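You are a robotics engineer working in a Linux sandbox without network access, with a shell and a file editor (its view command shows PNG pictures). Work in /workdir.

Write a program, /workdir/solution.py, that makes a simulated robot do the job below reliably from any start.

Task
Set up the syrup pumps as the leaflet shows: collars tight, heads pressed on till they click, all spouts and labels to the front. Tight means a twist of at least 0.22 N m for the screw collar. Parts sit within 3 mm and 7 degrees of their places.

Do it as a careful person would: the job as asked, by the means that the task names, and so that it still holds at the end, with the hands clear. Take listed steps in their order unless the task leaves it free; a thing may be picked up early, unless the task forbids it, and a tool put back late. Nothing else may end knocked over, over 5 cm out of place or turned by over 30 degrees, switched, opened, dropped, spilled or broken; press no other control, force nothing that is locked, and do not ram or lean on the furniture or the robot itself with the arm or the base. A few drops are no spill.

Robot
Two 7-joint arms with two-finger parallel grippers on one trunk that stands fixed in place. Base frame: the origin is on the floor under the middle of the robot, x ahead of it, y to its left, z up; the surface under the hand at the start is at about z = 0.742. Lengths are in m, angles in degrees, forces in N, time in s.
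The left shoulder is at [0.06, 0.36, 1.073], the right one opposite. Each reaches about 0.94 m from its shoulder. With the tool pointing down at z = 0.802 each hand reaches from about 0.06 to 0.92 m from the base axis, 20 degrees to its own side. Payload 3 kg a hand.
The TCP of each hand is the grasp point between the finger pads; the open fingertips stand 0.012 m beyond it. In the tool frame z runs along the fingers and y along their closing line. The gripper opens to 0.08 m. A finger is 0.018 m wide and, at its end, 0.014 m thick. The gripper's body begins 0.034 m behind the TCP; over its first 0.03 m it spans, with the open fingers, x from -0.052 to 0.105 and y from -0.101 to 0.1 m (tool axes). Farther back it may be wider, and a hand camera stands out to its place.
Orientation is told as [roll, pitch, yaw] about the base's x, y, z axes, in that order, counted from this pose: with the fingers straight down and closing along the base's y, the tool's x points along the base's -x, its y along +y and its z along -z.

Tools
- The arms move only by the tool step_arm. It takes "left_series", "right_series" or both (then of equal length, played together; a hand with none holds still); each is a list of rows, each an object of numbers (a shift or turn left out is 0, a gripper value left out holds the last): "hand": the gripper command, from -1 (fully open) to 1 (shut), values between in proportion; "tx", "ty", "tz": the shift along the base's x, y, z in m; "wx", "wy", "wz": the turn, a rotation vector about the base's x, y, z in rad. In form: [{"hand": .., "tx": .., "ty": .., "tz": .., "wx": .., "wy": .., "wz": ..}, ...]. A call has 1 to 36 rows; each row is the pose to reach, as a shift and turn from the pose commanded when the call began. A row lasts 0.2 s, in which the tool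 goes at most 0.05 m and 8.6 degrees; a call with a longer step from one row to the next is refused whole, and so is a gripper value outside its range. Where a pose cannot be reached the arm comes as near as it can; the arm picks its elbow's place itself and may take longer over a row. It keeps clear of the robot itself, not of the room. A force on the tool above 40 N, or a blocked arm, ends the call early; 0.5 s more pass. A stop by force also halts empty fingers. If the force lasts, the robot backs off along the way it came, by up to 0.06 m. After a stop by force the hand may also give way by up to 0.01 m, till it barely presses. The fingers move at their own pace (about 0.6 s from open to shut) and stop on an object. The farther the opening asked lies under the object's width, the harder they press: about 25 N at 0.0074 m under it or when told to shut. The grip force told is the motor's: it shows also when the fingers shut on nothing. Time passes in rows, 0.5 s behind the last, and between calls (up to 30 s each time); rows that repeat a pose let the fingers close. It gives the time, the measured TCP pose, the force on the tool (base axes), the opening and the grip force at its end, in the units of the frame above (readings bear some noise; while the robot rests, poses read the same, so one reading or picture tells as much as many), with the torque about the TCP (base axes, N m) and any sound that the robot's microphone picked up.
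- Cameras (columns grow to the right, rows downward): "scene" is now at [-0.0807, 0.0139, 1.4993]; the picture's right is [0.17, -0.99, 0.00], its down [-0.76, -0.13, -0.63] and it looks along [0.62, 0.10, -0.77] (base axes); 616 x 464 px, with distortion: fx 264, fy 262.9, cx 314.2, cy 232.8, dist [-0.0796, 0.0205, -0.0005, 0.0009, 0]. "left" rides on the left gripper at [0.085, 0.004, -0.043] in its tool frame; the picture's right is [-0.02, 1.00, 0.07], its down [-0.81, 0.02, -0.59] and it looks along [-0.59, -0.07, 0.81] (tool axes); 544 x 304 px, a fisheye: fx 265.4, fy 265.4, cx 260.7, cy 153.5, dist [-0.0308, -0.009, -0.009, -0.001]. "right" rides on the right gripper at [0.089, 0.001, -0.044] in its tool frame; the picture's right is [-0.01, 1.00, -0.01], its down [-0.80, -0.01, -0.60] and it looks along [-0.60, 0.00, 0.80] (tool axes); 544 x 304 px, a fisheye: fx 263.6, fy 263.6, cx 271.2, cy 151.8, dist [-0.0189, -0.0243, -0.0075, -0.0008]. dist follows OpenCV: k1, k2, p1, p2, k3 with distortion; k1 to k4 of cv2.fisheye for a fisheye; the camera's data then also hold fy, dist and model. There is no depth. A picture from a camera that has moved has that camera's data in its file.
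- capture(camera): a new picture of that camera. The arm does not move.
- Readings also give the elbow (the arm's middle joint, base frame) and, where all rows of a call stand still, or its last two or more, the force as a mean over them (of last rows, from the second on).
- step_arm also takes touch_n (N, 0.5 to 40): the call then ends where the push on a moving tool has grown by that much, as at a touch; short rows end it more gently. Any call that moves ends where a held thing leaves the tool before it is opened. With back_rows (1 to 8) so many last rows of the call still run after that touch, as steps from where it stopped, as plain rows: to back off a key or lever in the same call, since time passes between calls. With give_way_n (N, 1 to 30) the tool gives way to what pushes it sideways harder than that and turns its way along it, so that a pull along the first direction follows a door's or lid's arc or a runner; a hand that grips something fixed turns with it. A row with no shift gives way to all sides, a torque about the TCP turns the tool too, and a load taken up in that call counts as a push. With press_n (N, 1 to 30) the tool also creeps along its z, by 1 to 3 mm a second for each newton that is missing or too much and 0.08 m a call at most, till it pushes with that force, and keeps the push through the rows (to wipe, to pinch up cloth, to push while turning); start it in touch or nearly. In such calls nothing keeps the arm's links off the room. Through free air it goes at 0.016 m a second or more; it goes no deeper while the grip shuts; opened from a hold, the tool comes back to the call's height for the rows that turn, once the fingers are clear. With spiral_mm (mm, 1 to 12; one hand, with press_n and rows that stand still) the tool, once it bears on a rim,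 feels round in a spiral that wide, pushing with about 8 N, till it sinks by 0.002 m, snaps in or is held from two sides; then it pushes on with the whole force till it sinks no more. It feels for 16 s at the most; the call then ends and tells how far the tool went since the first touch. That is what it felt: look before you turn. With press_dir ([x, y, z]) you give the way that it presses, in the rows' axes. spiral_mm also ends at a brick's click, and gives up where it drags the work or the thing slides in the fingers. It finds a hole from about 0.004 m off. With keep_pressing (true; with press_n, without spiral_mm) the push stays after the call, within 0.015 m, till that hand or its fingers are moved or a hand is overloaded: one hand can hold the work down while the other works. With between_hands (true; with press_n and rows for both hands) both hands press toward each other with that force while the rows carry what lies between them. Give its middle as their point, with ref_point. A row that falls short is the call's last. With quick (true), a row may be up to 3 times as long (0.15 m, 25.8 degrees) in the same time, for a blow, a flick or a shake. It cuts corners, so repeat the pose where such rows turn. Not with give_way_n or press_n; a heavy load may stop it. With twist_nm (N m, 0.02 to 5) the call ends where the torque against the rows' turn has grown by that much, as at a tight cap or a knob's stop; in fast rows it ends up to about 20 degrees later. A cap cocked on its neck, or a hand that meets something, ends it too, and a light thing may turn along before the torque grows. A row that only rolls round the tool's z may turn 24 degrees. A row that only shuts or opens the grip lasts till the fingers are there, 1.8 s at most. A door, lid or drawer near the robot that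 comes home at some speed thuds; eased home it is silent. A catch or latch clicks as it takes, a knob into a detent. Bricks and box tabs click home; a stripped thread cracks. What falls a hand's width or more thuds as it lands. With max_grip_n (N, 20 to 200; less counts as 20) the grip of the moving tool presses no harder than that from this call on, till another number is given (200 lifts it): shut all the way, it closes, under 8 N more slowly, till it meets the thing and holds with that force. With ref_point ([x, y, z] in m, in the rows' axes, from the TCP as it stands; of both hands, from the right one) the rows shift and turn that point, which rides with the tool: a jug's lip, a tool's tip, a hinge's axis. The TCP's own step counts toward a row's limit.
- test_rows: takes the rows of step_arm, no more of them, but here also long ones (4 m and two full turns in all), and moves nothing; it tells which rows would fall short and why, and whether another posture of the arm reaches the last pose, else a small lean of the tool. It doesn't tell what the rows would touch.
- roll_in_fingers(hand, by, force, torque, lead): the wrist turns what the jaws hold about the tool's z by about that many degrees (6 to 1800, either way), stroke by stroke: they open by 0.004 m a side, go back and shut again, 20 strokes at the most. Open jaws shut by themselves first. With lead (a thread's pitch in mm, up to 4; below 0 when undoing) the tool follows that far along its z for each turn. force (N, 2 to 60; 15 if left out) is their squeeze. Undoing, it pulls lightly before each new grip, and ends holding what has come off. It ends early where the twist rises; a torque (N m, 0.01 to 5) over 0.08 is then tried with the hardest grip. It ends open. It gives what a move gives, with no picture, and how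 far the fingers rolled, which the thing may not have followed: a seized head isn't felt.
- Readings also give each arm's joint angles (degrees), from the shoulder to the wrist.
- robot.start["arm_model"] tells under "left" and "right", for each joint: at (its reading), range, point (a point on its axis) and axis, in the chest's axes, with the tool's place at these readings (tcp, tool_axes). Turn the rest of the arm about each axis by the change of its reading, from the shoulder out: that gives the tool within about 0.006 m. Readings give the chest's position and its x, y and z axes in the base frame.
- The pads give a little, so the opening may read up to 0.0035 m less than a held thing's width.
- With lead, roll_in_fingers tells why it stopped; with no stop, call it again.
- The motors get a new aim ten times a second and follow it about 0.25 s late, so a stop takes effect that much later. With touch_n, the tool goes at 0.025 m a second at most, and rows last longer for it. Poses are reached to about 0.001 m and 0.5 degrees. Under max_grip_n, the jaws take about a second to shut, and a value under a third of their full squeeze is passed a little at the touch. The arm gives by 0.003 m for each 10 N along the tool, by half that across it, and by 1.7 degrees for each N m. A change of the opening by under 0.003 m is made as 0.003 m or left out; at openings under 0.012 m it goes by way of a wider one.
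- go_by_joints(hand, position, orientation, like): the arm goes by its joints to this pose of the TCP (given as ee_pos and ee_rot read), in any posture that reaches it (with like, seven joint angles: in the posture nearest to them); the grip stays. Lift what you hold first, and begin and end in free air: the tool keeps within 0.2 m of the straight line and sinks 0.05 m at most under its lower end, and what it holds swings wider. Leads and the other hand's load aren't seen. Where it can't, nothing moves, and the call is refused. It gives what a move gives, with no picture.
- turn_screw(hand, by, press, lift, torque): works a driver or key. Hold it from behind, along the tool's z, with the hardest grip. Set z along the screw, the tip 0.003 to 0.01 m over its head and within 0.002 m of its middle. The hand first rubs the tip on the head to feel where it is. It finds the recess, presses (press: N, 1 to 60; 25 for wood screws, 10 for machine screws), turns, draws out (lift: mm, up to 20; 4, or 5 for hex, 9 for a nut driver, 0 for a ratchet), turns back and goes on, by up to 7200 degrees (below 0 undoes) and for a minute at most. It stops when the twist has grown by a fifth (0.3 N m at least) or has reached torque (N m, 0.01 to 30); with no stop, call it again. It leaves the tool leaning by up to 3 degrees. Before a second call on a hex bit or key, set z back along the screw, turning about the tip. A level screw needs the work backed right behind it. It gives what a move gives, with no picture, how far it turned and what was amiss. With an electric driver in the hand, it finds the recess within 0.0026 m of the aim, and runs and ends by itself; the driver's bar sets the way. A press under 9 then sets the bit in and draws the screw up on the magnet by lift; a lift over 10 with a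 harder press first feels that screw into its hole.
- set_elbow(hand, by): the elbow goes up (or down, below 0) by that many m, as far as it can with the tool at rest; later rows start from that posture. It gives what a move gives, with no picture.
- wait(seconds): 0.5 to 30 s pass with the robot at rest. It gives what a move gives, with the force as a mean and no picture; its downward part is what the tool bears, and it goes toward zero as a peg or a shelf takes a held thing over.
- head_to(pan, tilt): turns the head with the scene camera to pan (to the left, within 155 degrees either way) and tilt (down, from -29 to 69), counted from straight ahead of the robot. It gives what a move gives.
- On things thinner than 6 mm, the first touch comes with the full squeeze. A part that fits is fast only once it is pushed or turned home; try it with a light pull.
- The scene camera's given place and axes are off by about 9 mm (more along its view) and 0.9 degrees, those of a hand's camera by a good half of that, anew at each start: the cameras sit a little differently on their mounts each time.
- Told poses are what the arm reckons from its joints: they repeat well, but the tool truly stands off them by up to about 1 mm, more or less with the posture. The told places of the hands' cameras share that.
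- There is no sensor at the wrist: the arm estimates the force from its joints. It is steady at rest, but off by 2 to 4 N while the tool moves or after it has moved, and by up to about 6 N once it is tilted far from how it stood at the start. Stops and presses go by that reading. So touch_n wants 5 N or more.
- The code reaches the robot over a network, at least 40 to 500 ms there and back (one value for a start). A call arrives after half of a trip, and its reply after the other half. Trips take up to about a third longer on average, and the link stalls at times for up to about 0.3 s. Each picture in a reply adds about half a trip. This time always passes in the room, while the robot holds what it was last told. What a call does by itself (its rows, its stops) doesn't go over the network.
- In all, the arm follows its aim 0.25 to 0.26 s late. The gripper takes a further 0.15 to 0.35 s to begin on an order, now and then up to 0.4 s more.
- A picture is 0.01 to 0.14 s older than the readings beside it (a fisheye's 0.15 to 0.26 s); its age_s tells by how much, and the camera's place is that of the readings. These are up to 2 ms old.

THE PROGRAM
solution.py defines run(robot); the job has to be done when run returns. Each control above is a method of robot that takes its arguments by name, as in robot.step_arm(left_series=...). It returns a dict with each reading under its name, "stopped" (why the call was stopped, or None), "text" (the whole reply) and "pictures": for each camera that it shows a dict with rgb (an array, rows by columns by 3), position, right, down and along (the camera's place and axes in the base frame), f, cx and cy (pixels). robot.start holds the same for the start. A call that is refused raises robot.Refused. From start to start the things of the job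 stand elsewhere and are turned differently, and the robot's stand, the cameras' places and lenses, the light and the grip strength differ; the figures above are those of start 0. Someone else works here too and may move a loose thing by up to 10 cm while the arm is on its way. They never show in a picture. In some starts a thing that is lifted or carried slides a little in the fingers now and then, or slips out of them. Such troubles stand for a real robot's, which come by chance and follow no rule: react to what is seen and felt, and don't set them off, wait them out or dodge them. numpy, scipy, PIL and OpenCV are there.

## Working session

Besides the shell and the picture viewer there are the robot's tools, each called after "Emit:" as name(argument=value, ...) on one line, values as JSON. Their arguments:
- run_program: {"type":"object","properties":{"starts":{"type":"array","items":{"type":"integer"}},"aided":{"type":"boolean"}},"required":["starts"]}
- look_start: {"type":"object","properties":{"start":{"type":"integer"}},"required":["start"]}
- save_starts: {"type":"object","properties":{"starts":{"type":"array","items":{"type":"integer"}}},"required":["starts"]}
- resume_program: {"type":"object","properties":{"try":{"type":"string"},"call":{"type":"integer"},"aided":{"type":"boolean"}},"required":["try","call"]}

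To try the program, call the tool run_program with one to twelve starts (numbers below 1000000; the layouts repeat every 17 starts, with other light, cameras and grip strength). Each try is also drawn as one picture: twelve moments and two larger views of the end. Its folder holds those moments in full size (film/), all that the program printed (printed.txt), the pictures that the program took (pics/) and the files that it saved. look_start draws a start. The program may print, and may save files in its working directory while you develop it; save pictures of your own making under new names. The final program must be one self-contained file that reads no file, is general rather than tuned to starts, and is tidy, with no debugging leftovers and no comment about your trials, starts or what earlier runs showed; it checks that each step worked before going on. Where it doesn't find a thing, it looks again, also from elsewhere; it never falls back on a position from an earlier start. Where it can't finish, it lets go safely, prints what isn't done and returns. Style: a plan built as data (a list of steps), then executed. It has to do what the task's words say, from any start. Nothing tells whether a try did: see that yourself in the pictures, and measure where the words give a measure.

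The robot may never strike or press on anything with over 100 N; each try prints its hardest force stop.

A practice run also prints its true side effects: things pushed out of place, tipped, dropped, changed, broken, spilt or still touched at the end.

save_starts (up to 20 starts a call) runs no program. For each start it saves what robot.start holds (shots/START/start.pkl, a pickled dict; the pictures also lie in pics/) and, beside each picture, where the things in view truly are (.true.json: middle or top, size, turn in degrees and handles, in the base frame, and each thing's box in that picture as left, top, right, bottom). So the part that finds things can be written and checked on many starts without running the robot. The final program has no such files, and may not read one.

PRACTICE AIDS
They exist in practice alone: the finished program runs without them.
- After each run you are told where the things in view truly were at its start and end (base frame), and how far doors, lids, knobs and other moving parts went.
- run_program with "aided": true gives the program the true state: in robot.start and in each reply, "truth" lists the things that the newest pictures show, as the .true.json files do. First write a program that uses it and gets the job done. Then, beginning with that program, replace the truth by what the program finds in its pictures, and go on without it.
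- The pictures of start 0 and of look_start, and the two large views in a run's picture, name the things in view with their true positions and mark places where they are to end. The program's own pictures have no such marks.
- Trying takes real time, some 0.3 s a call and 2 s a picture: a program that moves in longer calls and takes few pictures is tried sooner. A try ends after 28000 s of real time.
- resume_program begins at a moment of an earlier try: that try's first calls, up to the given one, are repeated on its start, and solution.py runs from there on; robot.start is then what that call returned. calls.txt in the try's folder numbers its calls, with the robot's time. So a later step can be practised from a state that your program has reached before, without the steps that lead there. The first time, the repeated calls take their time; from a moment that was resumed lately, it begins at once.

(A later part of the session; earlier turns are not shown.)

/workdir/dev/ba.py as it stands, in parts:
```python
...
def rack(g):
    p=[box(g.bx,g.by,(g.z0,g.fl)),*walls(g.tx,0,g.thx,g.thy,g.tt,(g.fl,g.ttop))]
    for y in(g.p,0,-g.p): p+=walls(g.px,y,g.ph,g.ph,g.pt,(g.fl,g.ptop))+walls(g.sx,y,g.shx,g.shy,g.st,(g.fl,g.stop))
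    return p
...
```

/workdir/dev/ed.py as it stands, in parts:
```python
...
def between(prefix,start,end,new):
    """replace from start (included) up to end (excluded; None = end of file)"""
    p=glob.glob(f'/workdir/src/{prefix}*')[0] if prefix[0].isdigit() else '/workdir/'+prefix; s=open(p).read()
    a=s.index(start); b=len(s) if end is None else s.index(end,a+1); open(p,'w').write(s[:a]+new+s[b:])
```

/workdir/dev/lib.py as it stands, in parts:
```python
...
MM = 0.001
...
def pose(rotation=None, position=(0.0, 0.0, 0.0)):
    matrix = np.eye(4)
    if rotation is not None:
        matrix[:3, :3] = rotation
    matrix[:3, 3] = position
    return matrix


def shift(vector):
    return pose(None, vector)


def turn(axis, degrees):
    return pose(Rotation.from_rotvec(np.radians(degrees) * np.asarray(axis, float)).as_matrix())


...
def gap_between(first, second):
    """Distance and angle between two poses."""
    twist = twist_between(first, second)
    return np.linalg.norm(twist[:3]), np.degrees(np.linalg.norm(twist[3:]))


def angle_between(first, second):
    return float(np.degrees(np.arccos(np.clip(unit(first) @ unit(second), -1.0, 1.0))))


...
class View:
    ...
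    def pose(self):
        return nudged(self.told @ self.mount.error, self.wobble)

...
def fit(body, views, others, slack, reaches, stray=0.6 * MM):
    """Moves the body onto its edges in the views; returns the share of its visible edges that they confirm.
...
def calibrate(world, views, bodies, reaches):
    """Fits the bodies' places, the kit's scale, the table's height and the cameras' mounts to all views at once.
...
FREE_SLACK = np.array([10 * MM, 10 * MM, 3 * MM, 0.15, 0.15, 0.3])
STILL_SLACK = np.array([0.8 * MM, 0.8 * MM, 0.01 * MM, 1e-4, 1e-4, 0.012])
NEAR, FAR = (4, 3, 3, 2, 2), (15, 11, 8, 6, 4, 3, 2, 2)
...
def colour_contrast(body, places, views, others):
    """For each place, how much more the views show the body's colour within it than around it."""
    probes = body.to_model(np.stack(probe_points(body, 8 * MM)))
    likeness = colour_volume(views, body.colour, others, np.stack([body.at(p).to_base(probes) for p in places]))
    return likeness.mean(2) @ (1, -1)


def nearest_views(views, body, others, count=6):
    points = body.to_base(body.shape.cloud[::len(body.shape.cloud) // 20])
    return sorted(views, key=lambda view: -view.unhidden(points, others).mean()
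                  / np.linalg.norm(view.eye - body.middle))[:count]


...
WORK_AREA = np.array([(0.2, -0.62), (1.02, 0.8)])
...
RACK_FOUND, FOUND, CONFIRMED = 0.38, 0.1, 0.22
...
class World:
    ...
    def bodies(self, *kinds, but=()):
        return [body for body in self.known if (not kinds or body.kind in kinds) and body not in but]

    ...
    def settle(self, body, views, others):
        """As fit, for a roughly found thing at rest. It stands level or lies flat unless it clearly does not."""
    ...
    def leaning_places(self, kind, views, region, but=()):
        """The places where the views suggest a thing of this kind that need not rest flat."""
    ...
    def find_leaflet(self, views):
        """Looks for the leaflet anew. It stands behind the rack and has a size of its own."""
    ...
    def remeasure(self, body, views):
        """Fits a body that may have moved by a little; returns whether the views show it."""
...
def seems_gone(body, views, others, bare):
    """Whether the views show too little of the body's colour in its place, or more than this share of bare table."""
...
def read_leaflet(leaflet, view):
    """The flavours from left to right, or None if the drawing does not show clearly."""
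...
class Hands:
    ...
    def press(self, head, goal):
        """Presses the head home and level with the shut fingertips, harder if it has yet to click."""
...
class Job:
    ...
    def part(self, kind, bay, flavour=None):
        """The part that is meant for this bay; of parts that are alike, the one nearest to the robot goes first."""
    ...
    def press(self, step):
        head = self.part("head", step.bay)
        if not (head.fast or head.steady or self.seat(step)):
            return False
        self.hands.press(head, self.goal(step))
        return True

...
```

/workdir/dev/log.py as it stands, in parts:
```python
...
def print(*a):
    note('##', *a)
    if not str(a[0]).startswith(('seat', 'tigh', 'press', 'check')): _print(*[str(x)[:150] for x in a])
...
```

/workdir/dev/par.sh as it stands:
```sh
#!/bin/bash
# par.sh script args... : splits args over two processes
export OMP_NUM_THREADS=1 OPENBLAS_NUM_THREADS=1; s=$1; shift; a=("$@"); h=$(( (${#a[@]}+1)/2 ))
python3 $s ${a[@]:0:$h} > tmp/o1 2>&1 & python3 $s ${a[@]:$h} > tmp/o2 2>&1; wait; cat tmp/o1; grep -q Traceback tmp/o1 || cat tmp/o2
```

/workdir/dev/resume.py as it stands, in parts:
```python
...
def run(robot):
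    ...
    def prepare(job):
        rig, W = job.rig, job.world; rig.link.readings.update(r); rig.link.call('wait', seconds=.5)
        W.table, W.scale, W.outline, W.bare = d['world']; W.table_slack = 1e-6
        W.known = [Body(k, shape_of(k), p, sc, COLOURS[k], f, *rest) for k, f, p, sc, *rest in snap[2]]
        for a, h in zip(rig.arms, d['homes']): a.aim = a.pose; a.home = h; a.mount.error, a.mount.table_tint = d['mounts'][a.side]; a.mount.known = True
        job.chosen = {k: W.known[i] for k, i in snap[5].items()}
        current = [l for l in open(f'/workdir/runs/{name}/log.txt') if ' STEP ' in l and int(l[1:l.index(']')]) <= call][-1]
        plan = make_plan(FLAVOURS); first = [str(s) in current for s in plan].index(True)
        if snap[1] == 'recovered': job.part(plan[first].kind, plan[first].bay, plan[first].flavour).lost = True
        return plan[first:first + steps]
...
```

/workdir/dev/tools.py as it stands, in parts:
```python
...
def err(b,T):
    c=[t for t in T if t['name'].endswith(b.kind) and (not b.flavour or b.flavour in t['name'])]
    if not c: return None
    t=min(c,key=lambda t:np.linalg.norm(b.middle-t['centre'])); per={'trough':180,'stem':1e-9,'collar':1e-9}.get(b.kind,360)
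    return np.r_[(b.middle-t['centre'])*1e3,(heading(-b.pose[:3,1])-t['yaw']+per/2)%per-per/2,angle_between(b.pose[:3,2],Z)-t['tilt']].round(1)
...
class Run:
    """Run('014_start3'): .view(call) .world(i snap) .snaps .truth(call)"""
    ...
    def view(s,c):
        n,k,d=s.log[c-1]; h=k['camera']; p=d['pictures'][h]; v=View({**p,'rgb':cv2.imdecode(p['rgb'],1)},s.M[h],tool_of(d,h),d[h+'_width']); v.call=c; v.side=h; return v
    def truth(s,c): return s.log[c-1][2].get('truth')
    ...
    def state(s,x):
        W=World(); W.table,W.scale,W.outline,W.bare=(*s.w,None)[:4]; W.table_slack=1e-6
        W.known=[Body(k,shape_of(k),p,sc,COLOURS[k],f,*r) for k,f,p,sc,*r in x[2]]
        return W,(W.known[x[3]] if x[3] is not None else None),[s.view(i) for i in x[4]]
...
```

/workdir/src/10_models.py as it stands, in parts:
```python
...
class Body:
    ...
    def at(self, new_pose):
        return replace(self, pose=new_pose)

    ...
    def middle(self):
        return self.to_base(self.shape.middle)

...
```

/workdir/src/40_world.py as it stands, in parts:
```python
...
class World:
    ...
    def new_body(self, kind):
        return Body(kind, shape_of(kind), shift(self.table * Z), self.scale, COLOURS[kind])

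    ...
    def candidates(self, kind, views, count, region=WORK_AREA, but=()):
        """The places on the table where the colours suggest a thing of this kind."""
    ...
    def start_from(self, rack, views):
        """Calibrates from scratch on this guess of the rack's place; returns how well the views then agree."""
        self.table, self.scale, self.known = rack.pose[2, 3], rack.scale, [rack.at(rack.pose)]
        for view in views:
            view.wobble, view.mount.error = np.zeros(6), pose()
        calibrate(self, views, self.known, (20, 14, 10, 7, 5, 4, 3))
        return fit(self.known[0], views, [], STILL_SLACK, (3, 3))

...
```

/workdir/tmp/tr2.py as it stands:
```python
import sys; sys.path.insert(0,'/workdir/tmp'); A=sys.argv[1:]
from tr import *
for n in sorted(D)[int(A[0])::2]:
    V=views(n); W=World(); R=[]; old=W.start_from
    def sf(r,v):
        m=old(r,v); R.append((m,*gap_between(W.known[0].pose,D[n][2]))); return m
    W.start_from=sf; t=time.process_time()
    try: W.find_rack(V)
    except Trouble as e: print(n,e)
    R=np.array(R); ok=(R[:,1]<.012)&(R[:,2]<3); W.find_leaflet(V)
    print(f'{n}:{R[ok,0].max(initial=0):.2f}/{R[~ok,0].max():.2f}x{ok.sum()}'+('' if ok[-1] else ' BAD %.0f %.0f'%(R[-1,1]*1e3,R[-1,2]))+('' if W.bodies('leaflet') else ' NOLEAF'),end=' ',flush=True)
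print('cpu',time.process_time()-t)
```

```bash
cd /workdir && sed -i "s/\"rack foot\": (\[box([0-9., ]*, (0, FLOOR))\]/\"rack foot\": ([box(90, 147, (0, FLOOR))]/" src/10_models.py; dev/e <<'E'
between('40','''        guesses = self.candidates("rack foot", views, 10)''','''        if not merits or self.start_from(''','''        offsets = [shift(np.array([x, y, 0]) * MM) @ turn(Z, yaw)
                   for x in (-28, 0, 28) for y in (-28, 0, 28) for yaw in (-8, 8, 180)]
        guesses = [self.new_body("rack").at(foot.pose @ offset)
                   for foot in self.candidates("rack foot", views, 5) for offset in offsets]
        merits = {rack: self.start_from(rack, views) for rack in guesses}
''')
E
sed -n '/def find_rack/,/def find_leaflet/p' src/40_world.py; timeout 570 dev/par.sh tmp/tr2.py 0 1
```

```text
    def find_rack(self, views):
        """Forgets all things and looks for the rack."""
        self.table, self.table_slack, self.scale, self.known = NOMINAL_TABLE, 10 * MM, NOMINAL_SCALE, []
        learn_table_tint(views, self.table)
        self.find_table(views)
        offsets = [shift(np.array([x, y, 0]) * MM) @ turn(Z, yaw)
                   for x in (-28, 0, 28) for y in (-28, 0, 28) for yaw in (-8, 8, 180)]
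        guesses = [self.new_body("rack").at(foot.pose @ offset)
                   for foot in self.candidates("rack foot", views, 5) for offset in offsets]
        merits = {rack: self.start_from(rack, views) for rack in guesses}
        if not merits or self.start_from(max(merits, key=merits.get), views) < RACK_FOUND:
            raise Trouble("the rack is not in sight")

    def find_leaflet(self, views):
0:0.50/0.39x10 2:0.55/0.34x16 4:0.53/0.40x10 6:0.55/0.44x11 8:0.56/0.39x12 10:0.55/0.44x9 12:0.54/0.44x10 14:0.55/0.35x9 16:0.53/0.36x10 19:0.55/0.39x9 37:0.54/0.32x13 39:0.53/0.37x12 41:0.49/0.33x10 43:0.56/0.45x15 45:0.50/0.37x17 47:0.57/0.34x12 49:0.57/0.34x9 51:0.56/0.45x14 53:0.50/0.33x12 55:0.53/0.41x14 58:0.50/0.37x10 61:0.51/0.34x9 69:0.56/0.43x14 71:0.57/0.37x18 73:0.52/0.36x13 75:0.53/0.36x14 77:0.50/0.40x11 cpu 20.45865028000003
1:0.57/0.47x10 3:0.59/0.38x14 5:0.54/0.43x13 7:0.50/0.41x9 9:0.55/0.44x10 11:0.48/0.37x7 NOLEAF 13:0.58/0.37x9 15:0.51/0.36x9 18:0.56/0.43x14 33:0.57/0.41x9 38:0.55/0.37x13 40:0.47/0.31x13 42:0.55/0.45x10 44:0.57/0.41x9 46:0.53/0.41x12 48:0.59/0.47x13 50:0.53/0.44x7 52:0.55/0.43x8 54:0.56/0.39x14 57:0.50/0.33x12 60:0.51/0.40x10 68:0.57/0.38x10 70:0.50/0.39x10 72:0.56/0.46x12 74:0.53/0.31x11 76:0.51/0.46x13 cpu 20.218637768000008
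```

```bash
cd /workdir; dev/L 038_start77 815 1016 150 | cut -c1-150
```

```text
[818] confirm True 0.75 0.75 0.76 moved 0.1 0.0 err -0.5 -0.1 0.2 yaw -0 tilt 0/0
[818] legs [('left', 32, 0, 'lean', 0, [0.55, 0.074, 0.89])] True from [0.597 0.396 0.759]
[822] confirm True 0.56 0.59 0.63 moved 0.2 0.4 err -0.6 -0.3 0.2 yaw -1 tilt 0/0
[827] measure_load 0.06 0.18 0.2 max 0.49 moved 12.2 32.5 err 1.1 -0.7 -9.0 yaw 2 tilt 32/25
[830] step_arm left [0.552 0.0739 0.9195] F [-0.6, -1.2, -2.2] stopped in row 11 touch
[830] lowered [ 0.1 -0.6 4.6]
[844] remeasure False 0.17 0.21 moved 0.0 0.0 err -1.0 -3.8 -9.2 yaw 4 tilt 0/11
[867] search_for moved 139.0 179.7 err 82.4 -23.9 -155.4 yaw 88 tilt 180/0
[867] -> [0.586 0.123 0.748]
[883] remeasure False 0.16 0.22 moved 0.0 0.0 err 82.4 -23.9 -155.4 yaw 88 tilt 180/0
[928] search_for moved 220.2 135.8 err 0.5 -0.9 -0.1 yaw -3 tilt 76/74
[928] -> [0.56 0.324 0.752]
[937] remeasure True 0.68 0.73 moved 0.8 3.9 err 0.9 -0.9 0.4 yaw 4 tilt 72/74
[937] legs [('left', 26, 1, 'lean', 51, [0.479, 0.024, 1.085]), ('right', 32, 1, 'lean', 15, [0.55, 0.074, 0.89])] True from [0.561 0.324 0.752]
[942] confirm True 0.5 0.52 0.71 moved 0.1 0.1 err 0.7 -1.0 0.4 yaw 4 tilt 72/74
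[947] measure_load 0.52 0.54 0.32 max 0.55 moved 0.6 0.6 err -0.1 0.9 0.0 yaw 1 tilt 41/40
[952] measure_load 0.64 0.64 0.37 max 0.65 moved 0.5 0.5 err -0.4 1.2 0.0 yaw 0 tilt 41/41
[962] measure_load 0.39 0.44 0.23 max 0.44 moved 0.9 1.7 err 0.4 -0.4 0.3 yaw -0 tilt 1/5
[966] step_arm right [0.5504 0.0751 0.9418] F [1.1, -1.2, -0.9] heard: snap | stopped in row 3 touch
[970] measure_load 0.41 0.45 0.25 max 0.45 moved 0.8 1.7 err 1.1 -0.8 -0.1 yaw 0 tilt 2/3
[972] step_arm right [0.549 0.0745 0.9408] F [-0.8, 1.1, -0.4] stopped in row 4 touch
[976] measure_load 0.4 0.43 0.24 max 0.43 moved 0.5 0.8 err 1.4 -1.2 0.1 yaw 1 tilt 0/2
[978] step_arm right [0.5488 0.0769 0.9409] F [0.3, 1.0, 1.6] stopped in row 4 touch
[982] measure_load 0.45 0.42 0.25 max 0.45 moved 0.4 0.6 err 1.3 -0.9 -0.9 yaw 2 tilt 0/1
[984] step_arm right [0.5465 0.0744 0.9408] F [-1.8, -1.2, -0.3] stopped in row 4 touch
[988] measure_load 0.46 0.47 0.26 max 0.47 moved 0.4 0.4 err 1.6 -1.5 -1.1 yaw 2 tilt 0/1
[990] step_arm right [0.5499 0.0739 0.9406] F [-1.2, -3.0, 0.5] stopped in row 4 touch
[994] measure_load 0.46 0.46 0.24 max 0.46 moved 0.2 0.2 err 1.4 -2.1 -0.9 yaw 3 tilt 0/1
[996] step_arm right [0.5477 0.0731 0.9407] F [0.6, -1.9, -0.8] stopped in row 4 touch
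[1000] measure_load 0.45 0.48 0.23 max 0.48 moved 0.5 0.5 err 2.1 -1.9 -1.3 yaw 2 tilt 0/1
[1002] step_arm right [0.55 0.0758 0.9407] F [0.1, -1.9, 0.0] stopped in row 4 touch
[1006] measure_load 0.48 0.48 0.23 max 0.48 moved 0.2 0.4 err 1.8 -2.2 -0.7 yaw 2 tilt 0/1
[1008] step_arm right [0.5464 0.0759 0.9409] F [-2.2, -0.5, -1.5] stopped in row 4 touch
[1012] measure_load 0.47 0.46 0.25 max 0.47 moved 0.4 0.4 err 1.9 -1.9 -0.9 yaw 3 tilt 0/1
[1012] ## seat head (bay 2): head does not go into its seat
[1016] measure_load 0.52 0.51 0.21 max 0.52 moved 0.4 0.6 err 1.9 1.0 -0.6 yaw 2 tilt 0/1
```

```bash
cd /workdir && dev/C 038_start77 826 835 50; cat dev/w.py; python3 dev/w.py 038_start77:827 038_start77:844
```

```text
826 go_b l 1857.5 [0.55  0.074 0.96 ] [   0    0 -168] w 0.031 [0.0, -2.2, -0.3]   
827 capt l None [0.55  0.074 0.96 ] [   0    0 -168] w 0.031 [0.0, -2.2, -0.3]   taken
828 step l 1859.6 [0.552 0.075 0.944] [  14  -30 -171] w 0.031 [-0.3, -2.0, -1.8] 9 (6, [0.002, 0.0, -0.017]) 
829 step l 1860.6 [0.552 0.075 0.944] [  14  -29 -171] w 0.031 [-0.3, -2.1, -1.9] 9 (2, [-0.0, -0.0, -0.0]) 
830 step l 1863.3 [0.552 0.074 0.92 ] [  14  -30 -171] w 0.031 [-0.6, -1.2, -2.2] 5.5 (11, [-0.0, -0.0, -0.031]) stopped in row 11 (left hand): the force on the to
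831 step l 1865.8 [0.554 0.074 0.917] [  14  -29 -171] w 0.0307 [-5.5, -0.8, 30.0]  (10, [0.0, 0.0, 0.0]) 
832 step l 1866.8 [0.553 0.074 0.917] [  14  -29 -171] w 0.031 [1.1, -2.6, 1.4]  (2, [0.0, 0.0, 0.013]) 
833 step l 1868.1 [0.552 0.074 0.915] [  14  -30 -171] w 0.0499 [-0.6, -2.9, -1.3]  (2, [0.0, 0.0, 0.0]) 
834 step l 1869.5 [0.565 0.085 0.942] [  14  -30 -171] w 0.0499 [-0.4, -2.1, -0.3]  (4, [0.014, 0.011, 0.027]) 
835 step l 1870.9 [0.565 0.085 0.961] [  14  -30 -171] w 0.0499 [-0.9, -1.4, -1.4]  (3, [-0.001, 0.0, 0.018]) 
# w.py run:call,call  -> crops round the part in the views of the snapshot at that call, with the pose after it
import sys; sys.path.insert(0,'/workdir/dev')
from tools import *
ims=[]; a=sys.argv[1:]; sc,size,cols=2.5,260,5
if a[0][0]=='-': sc,size,cols=map(float,a.pop(0)[1:].split(',')); size=int(size); cols=int(cols)
for s in a:
    n,cs=s.split(':'); r=Run(n)
    for c in map(int,cs.split(',')):
        i=[i for i,x in enumerate(r.snaps) if x[4] and x[4][-1]==c][0]; W,p,V=r.state(r.snaps[i]); p.pose=r.snaps[i+1][2][r.snaps[i][3]][2] if r.snaps[i][1]!='measure_load' else p.pose
        ims+=[overlay(v,[p],sc,W.known,crop=(size,size)) for v in V]
grid(ims,cols,'/workdir/tmp/a.png')
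```

View /workdir/tmp/a.png

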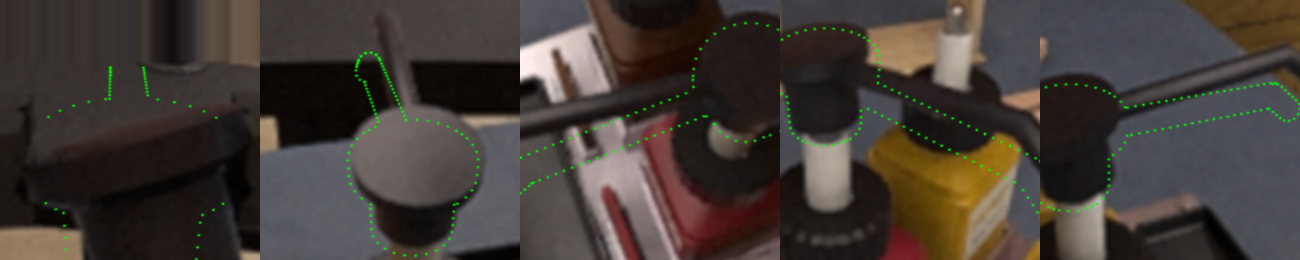

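```bash
cd /workdir && dev/p <<'E'
r=Run('038_start77'); W,p,V4=r.at(844,'remeasure'); T=r.truth(844)
V=[r.view(c) for c in r.caps if 835<c<=867][:9]; print([v.call for v in V])
others=W.bodies(but=[p])
for views,rad in ((V,.13),(V4,.1)):
    region=np.clip([p.middle[:2]-rad,p.middle[:2]+rad],*WORK_AREA)
    for t in W.leaning_places('head',views,region,[p])+W.candidates('head',views,3,region,[p]):
        near=nearest_views(views,t,others); m=W.settle(t,near,others); print(t.middle.round(3),round(angle_between(t.pose[:3,2],Z)),round(m,2),colour_contrast(t,[t.pose],near,others).round(2))
    print()
for s in (1,2):
  t=p.at(p.pose); print(fit(t,V4,others,s*FREE_SLACK,(24,20,*FAR)),err(t,T).round(1))
  t=p.at(p.pose); print(fit(t,V4,others,s*FREE_SLACK,FAR),err(t,T).round(1),colour_contrast(t,[t.pose],V4,others))
E
```

```text
[838, 840, 842, 844, 846, 848, 851, 855, 858]
[0.604 0.028 0.743] 178 0.25 [0.17]
[0.609 0.039 0.745] 75 0.15 [0.31]
[ 0.615 -0.033  0.748] 180 0.1 [0.48]
[0.639 0.02  0.748] 180 0.06 [0.4]
[ 0.634 -0.025  0.748] 180 0.05 [0.42]

[0.53  0.079 0.89 ] 107 0.22 [0.56]
[0.544 0.129 0.803] 73 0.23 [0.33]
[0.545 0.129 0.802] 75 0.22 [0.38]
[0.558 0.049 0.897] 128 0.2 [0.44]
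[0.552 0.126 0.806] 136 0.24 [0.25]
[0.561 0.14  0.79 ] 75 0.14 [0.08]
[ 0.609 -0.028  0.748] 180 0.12 [0.3]
[0.546 0.141 0.745] 75 0.11 [0.17]
[0.493 0.137 0.748] 180 0.13 [0.31]

0.46626538442450366 [ 0.1 -1.7 -0.5  2.2 -1.4]
0.2952080752490325 [-0.3 -1.7 -2.3  2.1 -4.9] [0.4544702]
0.4679894538541446 [ 0.1 -1.7 -0.4  2.2 -1.4]
0.2937967185740239 [-0.3 -1.7 -2.3  2.1 -4.9] [0.45156692]
```

```bash
cd /workdir && dev/e <<'E'
between('40','''    def remeasure(self, body, views):''','''def seems_gone(''','''    def remeasure(self, body, views):
        """Fits a body that may have moved or tipped by a little; returns whether the views show it."""
        def shown(merit):
            return merit > CONFIRMED and not seems_gone(seen, views, others, bare=0.015)

        others, seen = self.bodies(but=[body]), body.at(body.pose)
        body.steady = shown(self.settle(seen, views, others))
        if not body.steady:
            seen.pose = body.pose
            body.steady = shown(fit(seen, views, others, FREE_SLACK, (24, 20, *FAR)) - (0 if body.fast else 0.15))
        if body.steady:
            body.pose = seen.pose
        return body.steady


''')
sub('70','''        if part.kind != "head" or part.fast:
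            part.pose = pose(place[:3, :3], (*part.pose[:2, 3], place[2, 3]))
''','''        if part.kind == "head" and not part.fast:
            self.press(part, place)
        part.pose = pose(place[:3, :3], (*part.pose[:2, 3], place[2, 3]))
''')
E
cat > tmp/trm.py <<'E'
import sys,re; sys.path.insert(0,'/workdir/dev')
from tools import *
for name in sys.argv[1:]:
    calls=re.findall(r'\[(\d+)\] +remeasure False',open(f'runs/{name}/log.txt').read())[:8]
    if not calls: continue
    r=Run(name); out=[]
    for c in map(int,calls):
        W,p,V=r.at(c,'remeasure'); ok=W.remeasure(p,V); T=[t for v in V for t in r.truth(v.call) or []]
        try: e=err(p,T).round(0)
        except Exception: e='?'
        if ok: out.append(f'{c} {p.kind} {e}')
    print(name,len(calls),out,flush=True)
E
timeout 570 dev/par.sh tmp/trm.py $(ls -d runs/0{25,29,31,34,38}_*/log.pkl | cut -d/ -f2) | grep -v "\[\]$"; cat tmp/o1 tmp/o2 | awk '{s+=$2} END {print s}'
```

```text
025_start18 3 ['1922 head [ 0.  0.  1.  1. -0.]']
031_start40 5 ['872 head [-0. -0.  0.  0.  0.]', '880 head [-0. -0. -0.  0.  1.]', '888 head [-0. -0. -0.  0.  0.]', '896 head [-0. -0.  0.  0.  1.]']
031_start44 8 ['1094 head [ 0.  0.  0. -0. -0.]']
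034_start60 2 ['666 stem [-0.  0.  0.  0.  0.]']
038_start77 8 ['844 head [ 0. -2. -0.  2. -1.]']
56
```

```bash
cd /workdir && cat > tmp/tl.py <<'E'
import sys; sys.path.insert(0,'/workdir/dev')
from tools import *
for name in sys.argv[1:]:
    r=Run(name); s=[x for x in r.snaps if x[1]=='survey']
    if not s: continue
    s=s[0]; W,_,_=r.state(s); old=W.bodies('leaflet')[0]; rack=W.bodies('rack')[0]; p0,s0=rack.pose,W.scale
    V=[r.view(c) for c in r.caps if c<=s[0]]; calibrate(W,V,[rack],(8,6,4,3,3,2,2,2)); m=fit(rack.at(rack.pose), V, [], STILL_SLACK, (3, 3))
    W.known=W.bodies('rack','bottle','stand'); W.find_leaflet(V); L=W.bodies('leaflet'); nxt=r.view([c for c in r.caps if c>s[0]][0])
    o=L and read_leaflet(L[0],nxt)
    print(name[9:],'%.1f %.3f %.2f'%(gap_between(p0,rack.pose)[0]*1e3,W.scale/s0,m),L and round(gap_between(L[0].pose,old.pose)[0]*1e3),o and ''.join(x[0] for x in o),end=' | ',flush=True)
E
timeout 570 dev/par.sh tmp/tl.py $(ls -d runs/0{29,31,34,38}_*/log.pkl | cut -d/ -f2)
```

```text
39 0.2 1.002 0.52 0 mbh | 42 0.4 1.002 0.52 1 mbh | 45 0.1 1.001 0.50 8 mbh | 46 0.0 1.001 0.54 3 mbh | 52 0.1 1.001 0.53 0 mbh | 53 0.0 1.000 0.50 0 mbh | 37 0.0 1.001 0.53 9 mbh | 38 0.1 1.001 0.55 0 mbh | 40 0.0 1.001 0.48 3 mbh | 41 0.3 1.002 0.50 1 mbh | 43 0.1 1.001 0.57 0 mbh | 44 0.0 1.000 0.56 0 mbh | 47 0.1 1.001 0.56 0 mbh | 48 0.1 1.001 0.57 0 mbh | 49 0.1 1.001 0.55 2 mbh | 50 0.0 1.001 0.53 1 mbh | 51 0.0 1.000 0.54 1 mbh | 54 0.1 1.001 0.55 8 mbh | 55 0.1 1.001 0.53 0 mbh | 57 0.0 1.001 0.50 32 mbh | 58 0.1 1.001 0.51 1 mbh | 60 0.1 1.001 0.52 0 mbh | 61 0.1 1.001 0.52 1 mbh | 68 0.1 1.001 0.55 3 mbh | 69 0.1 1.001 0.53 2 mbh | 70 0.3 1.002 0.50 0 mbh | 72 0.0 1.001 0.55 2 mbh | 73 0.1 1.001 0.49 1 mbh | 74 0.0 1.001 0.51 0 mbh | 75 0.0 1.000 0.50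 0 mbh | 76 0.0 1.001 0.50 4 mbh | 77 0.0 1.001 0.51 3 mbh | 
```

```bash
cd /workdir && sed -n 1,34p src/00_geometry.py; sed -i '/^FLAVOURS/d' src/00_geometry.py; sed -i 's/make_plan(FLAVOURS)/make_plan(("maple", "berry", "honey"))/' dev/resume.py; grep -l FLAVOURS dev/*.py tmp/ts*.py; dev/build.sh dev/log.py
```

```text
"""Sets up the syrup station: trough, name plates, bottles, pump stems, screw collars and pump heads.

Every part has a small solid model. The models are found in the pictures by colour and fitted to the edges;
the same fit calibrates the hand cameras. Grasps are chosen against these models, and each part is looked at
before it is taken, in the fingers, and after it is let go.

Poses are 4 x 4 matrices in the base frame. Lengths are in m, but models are drawn in mm. Angles are in degrees.
"""
import itertools
import warnings
from contextlib import contextmanager, suppress
from dataclasses import dataclass, field, replace
from functools import cached_property, lru_cache

import cv2
import numpy as np
from scipy import ndimage
from scipy.spatial import ConvexHull, KDTree
from scipy.spatial.transform import Rotation

MM = 0.001
X, Y, Z = np.eye(3)
SIDES = ("left", "right")
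FLAVOURS = ("maple", "berry", "honey")


class Trouble(Exception):
    """A move or a check did not go as planned; the step looks again and retries."""


class Refusal(Trouble):
    """The robot refused a call, and nothing moved."""


dev/lib.py
dev/tools.py
```

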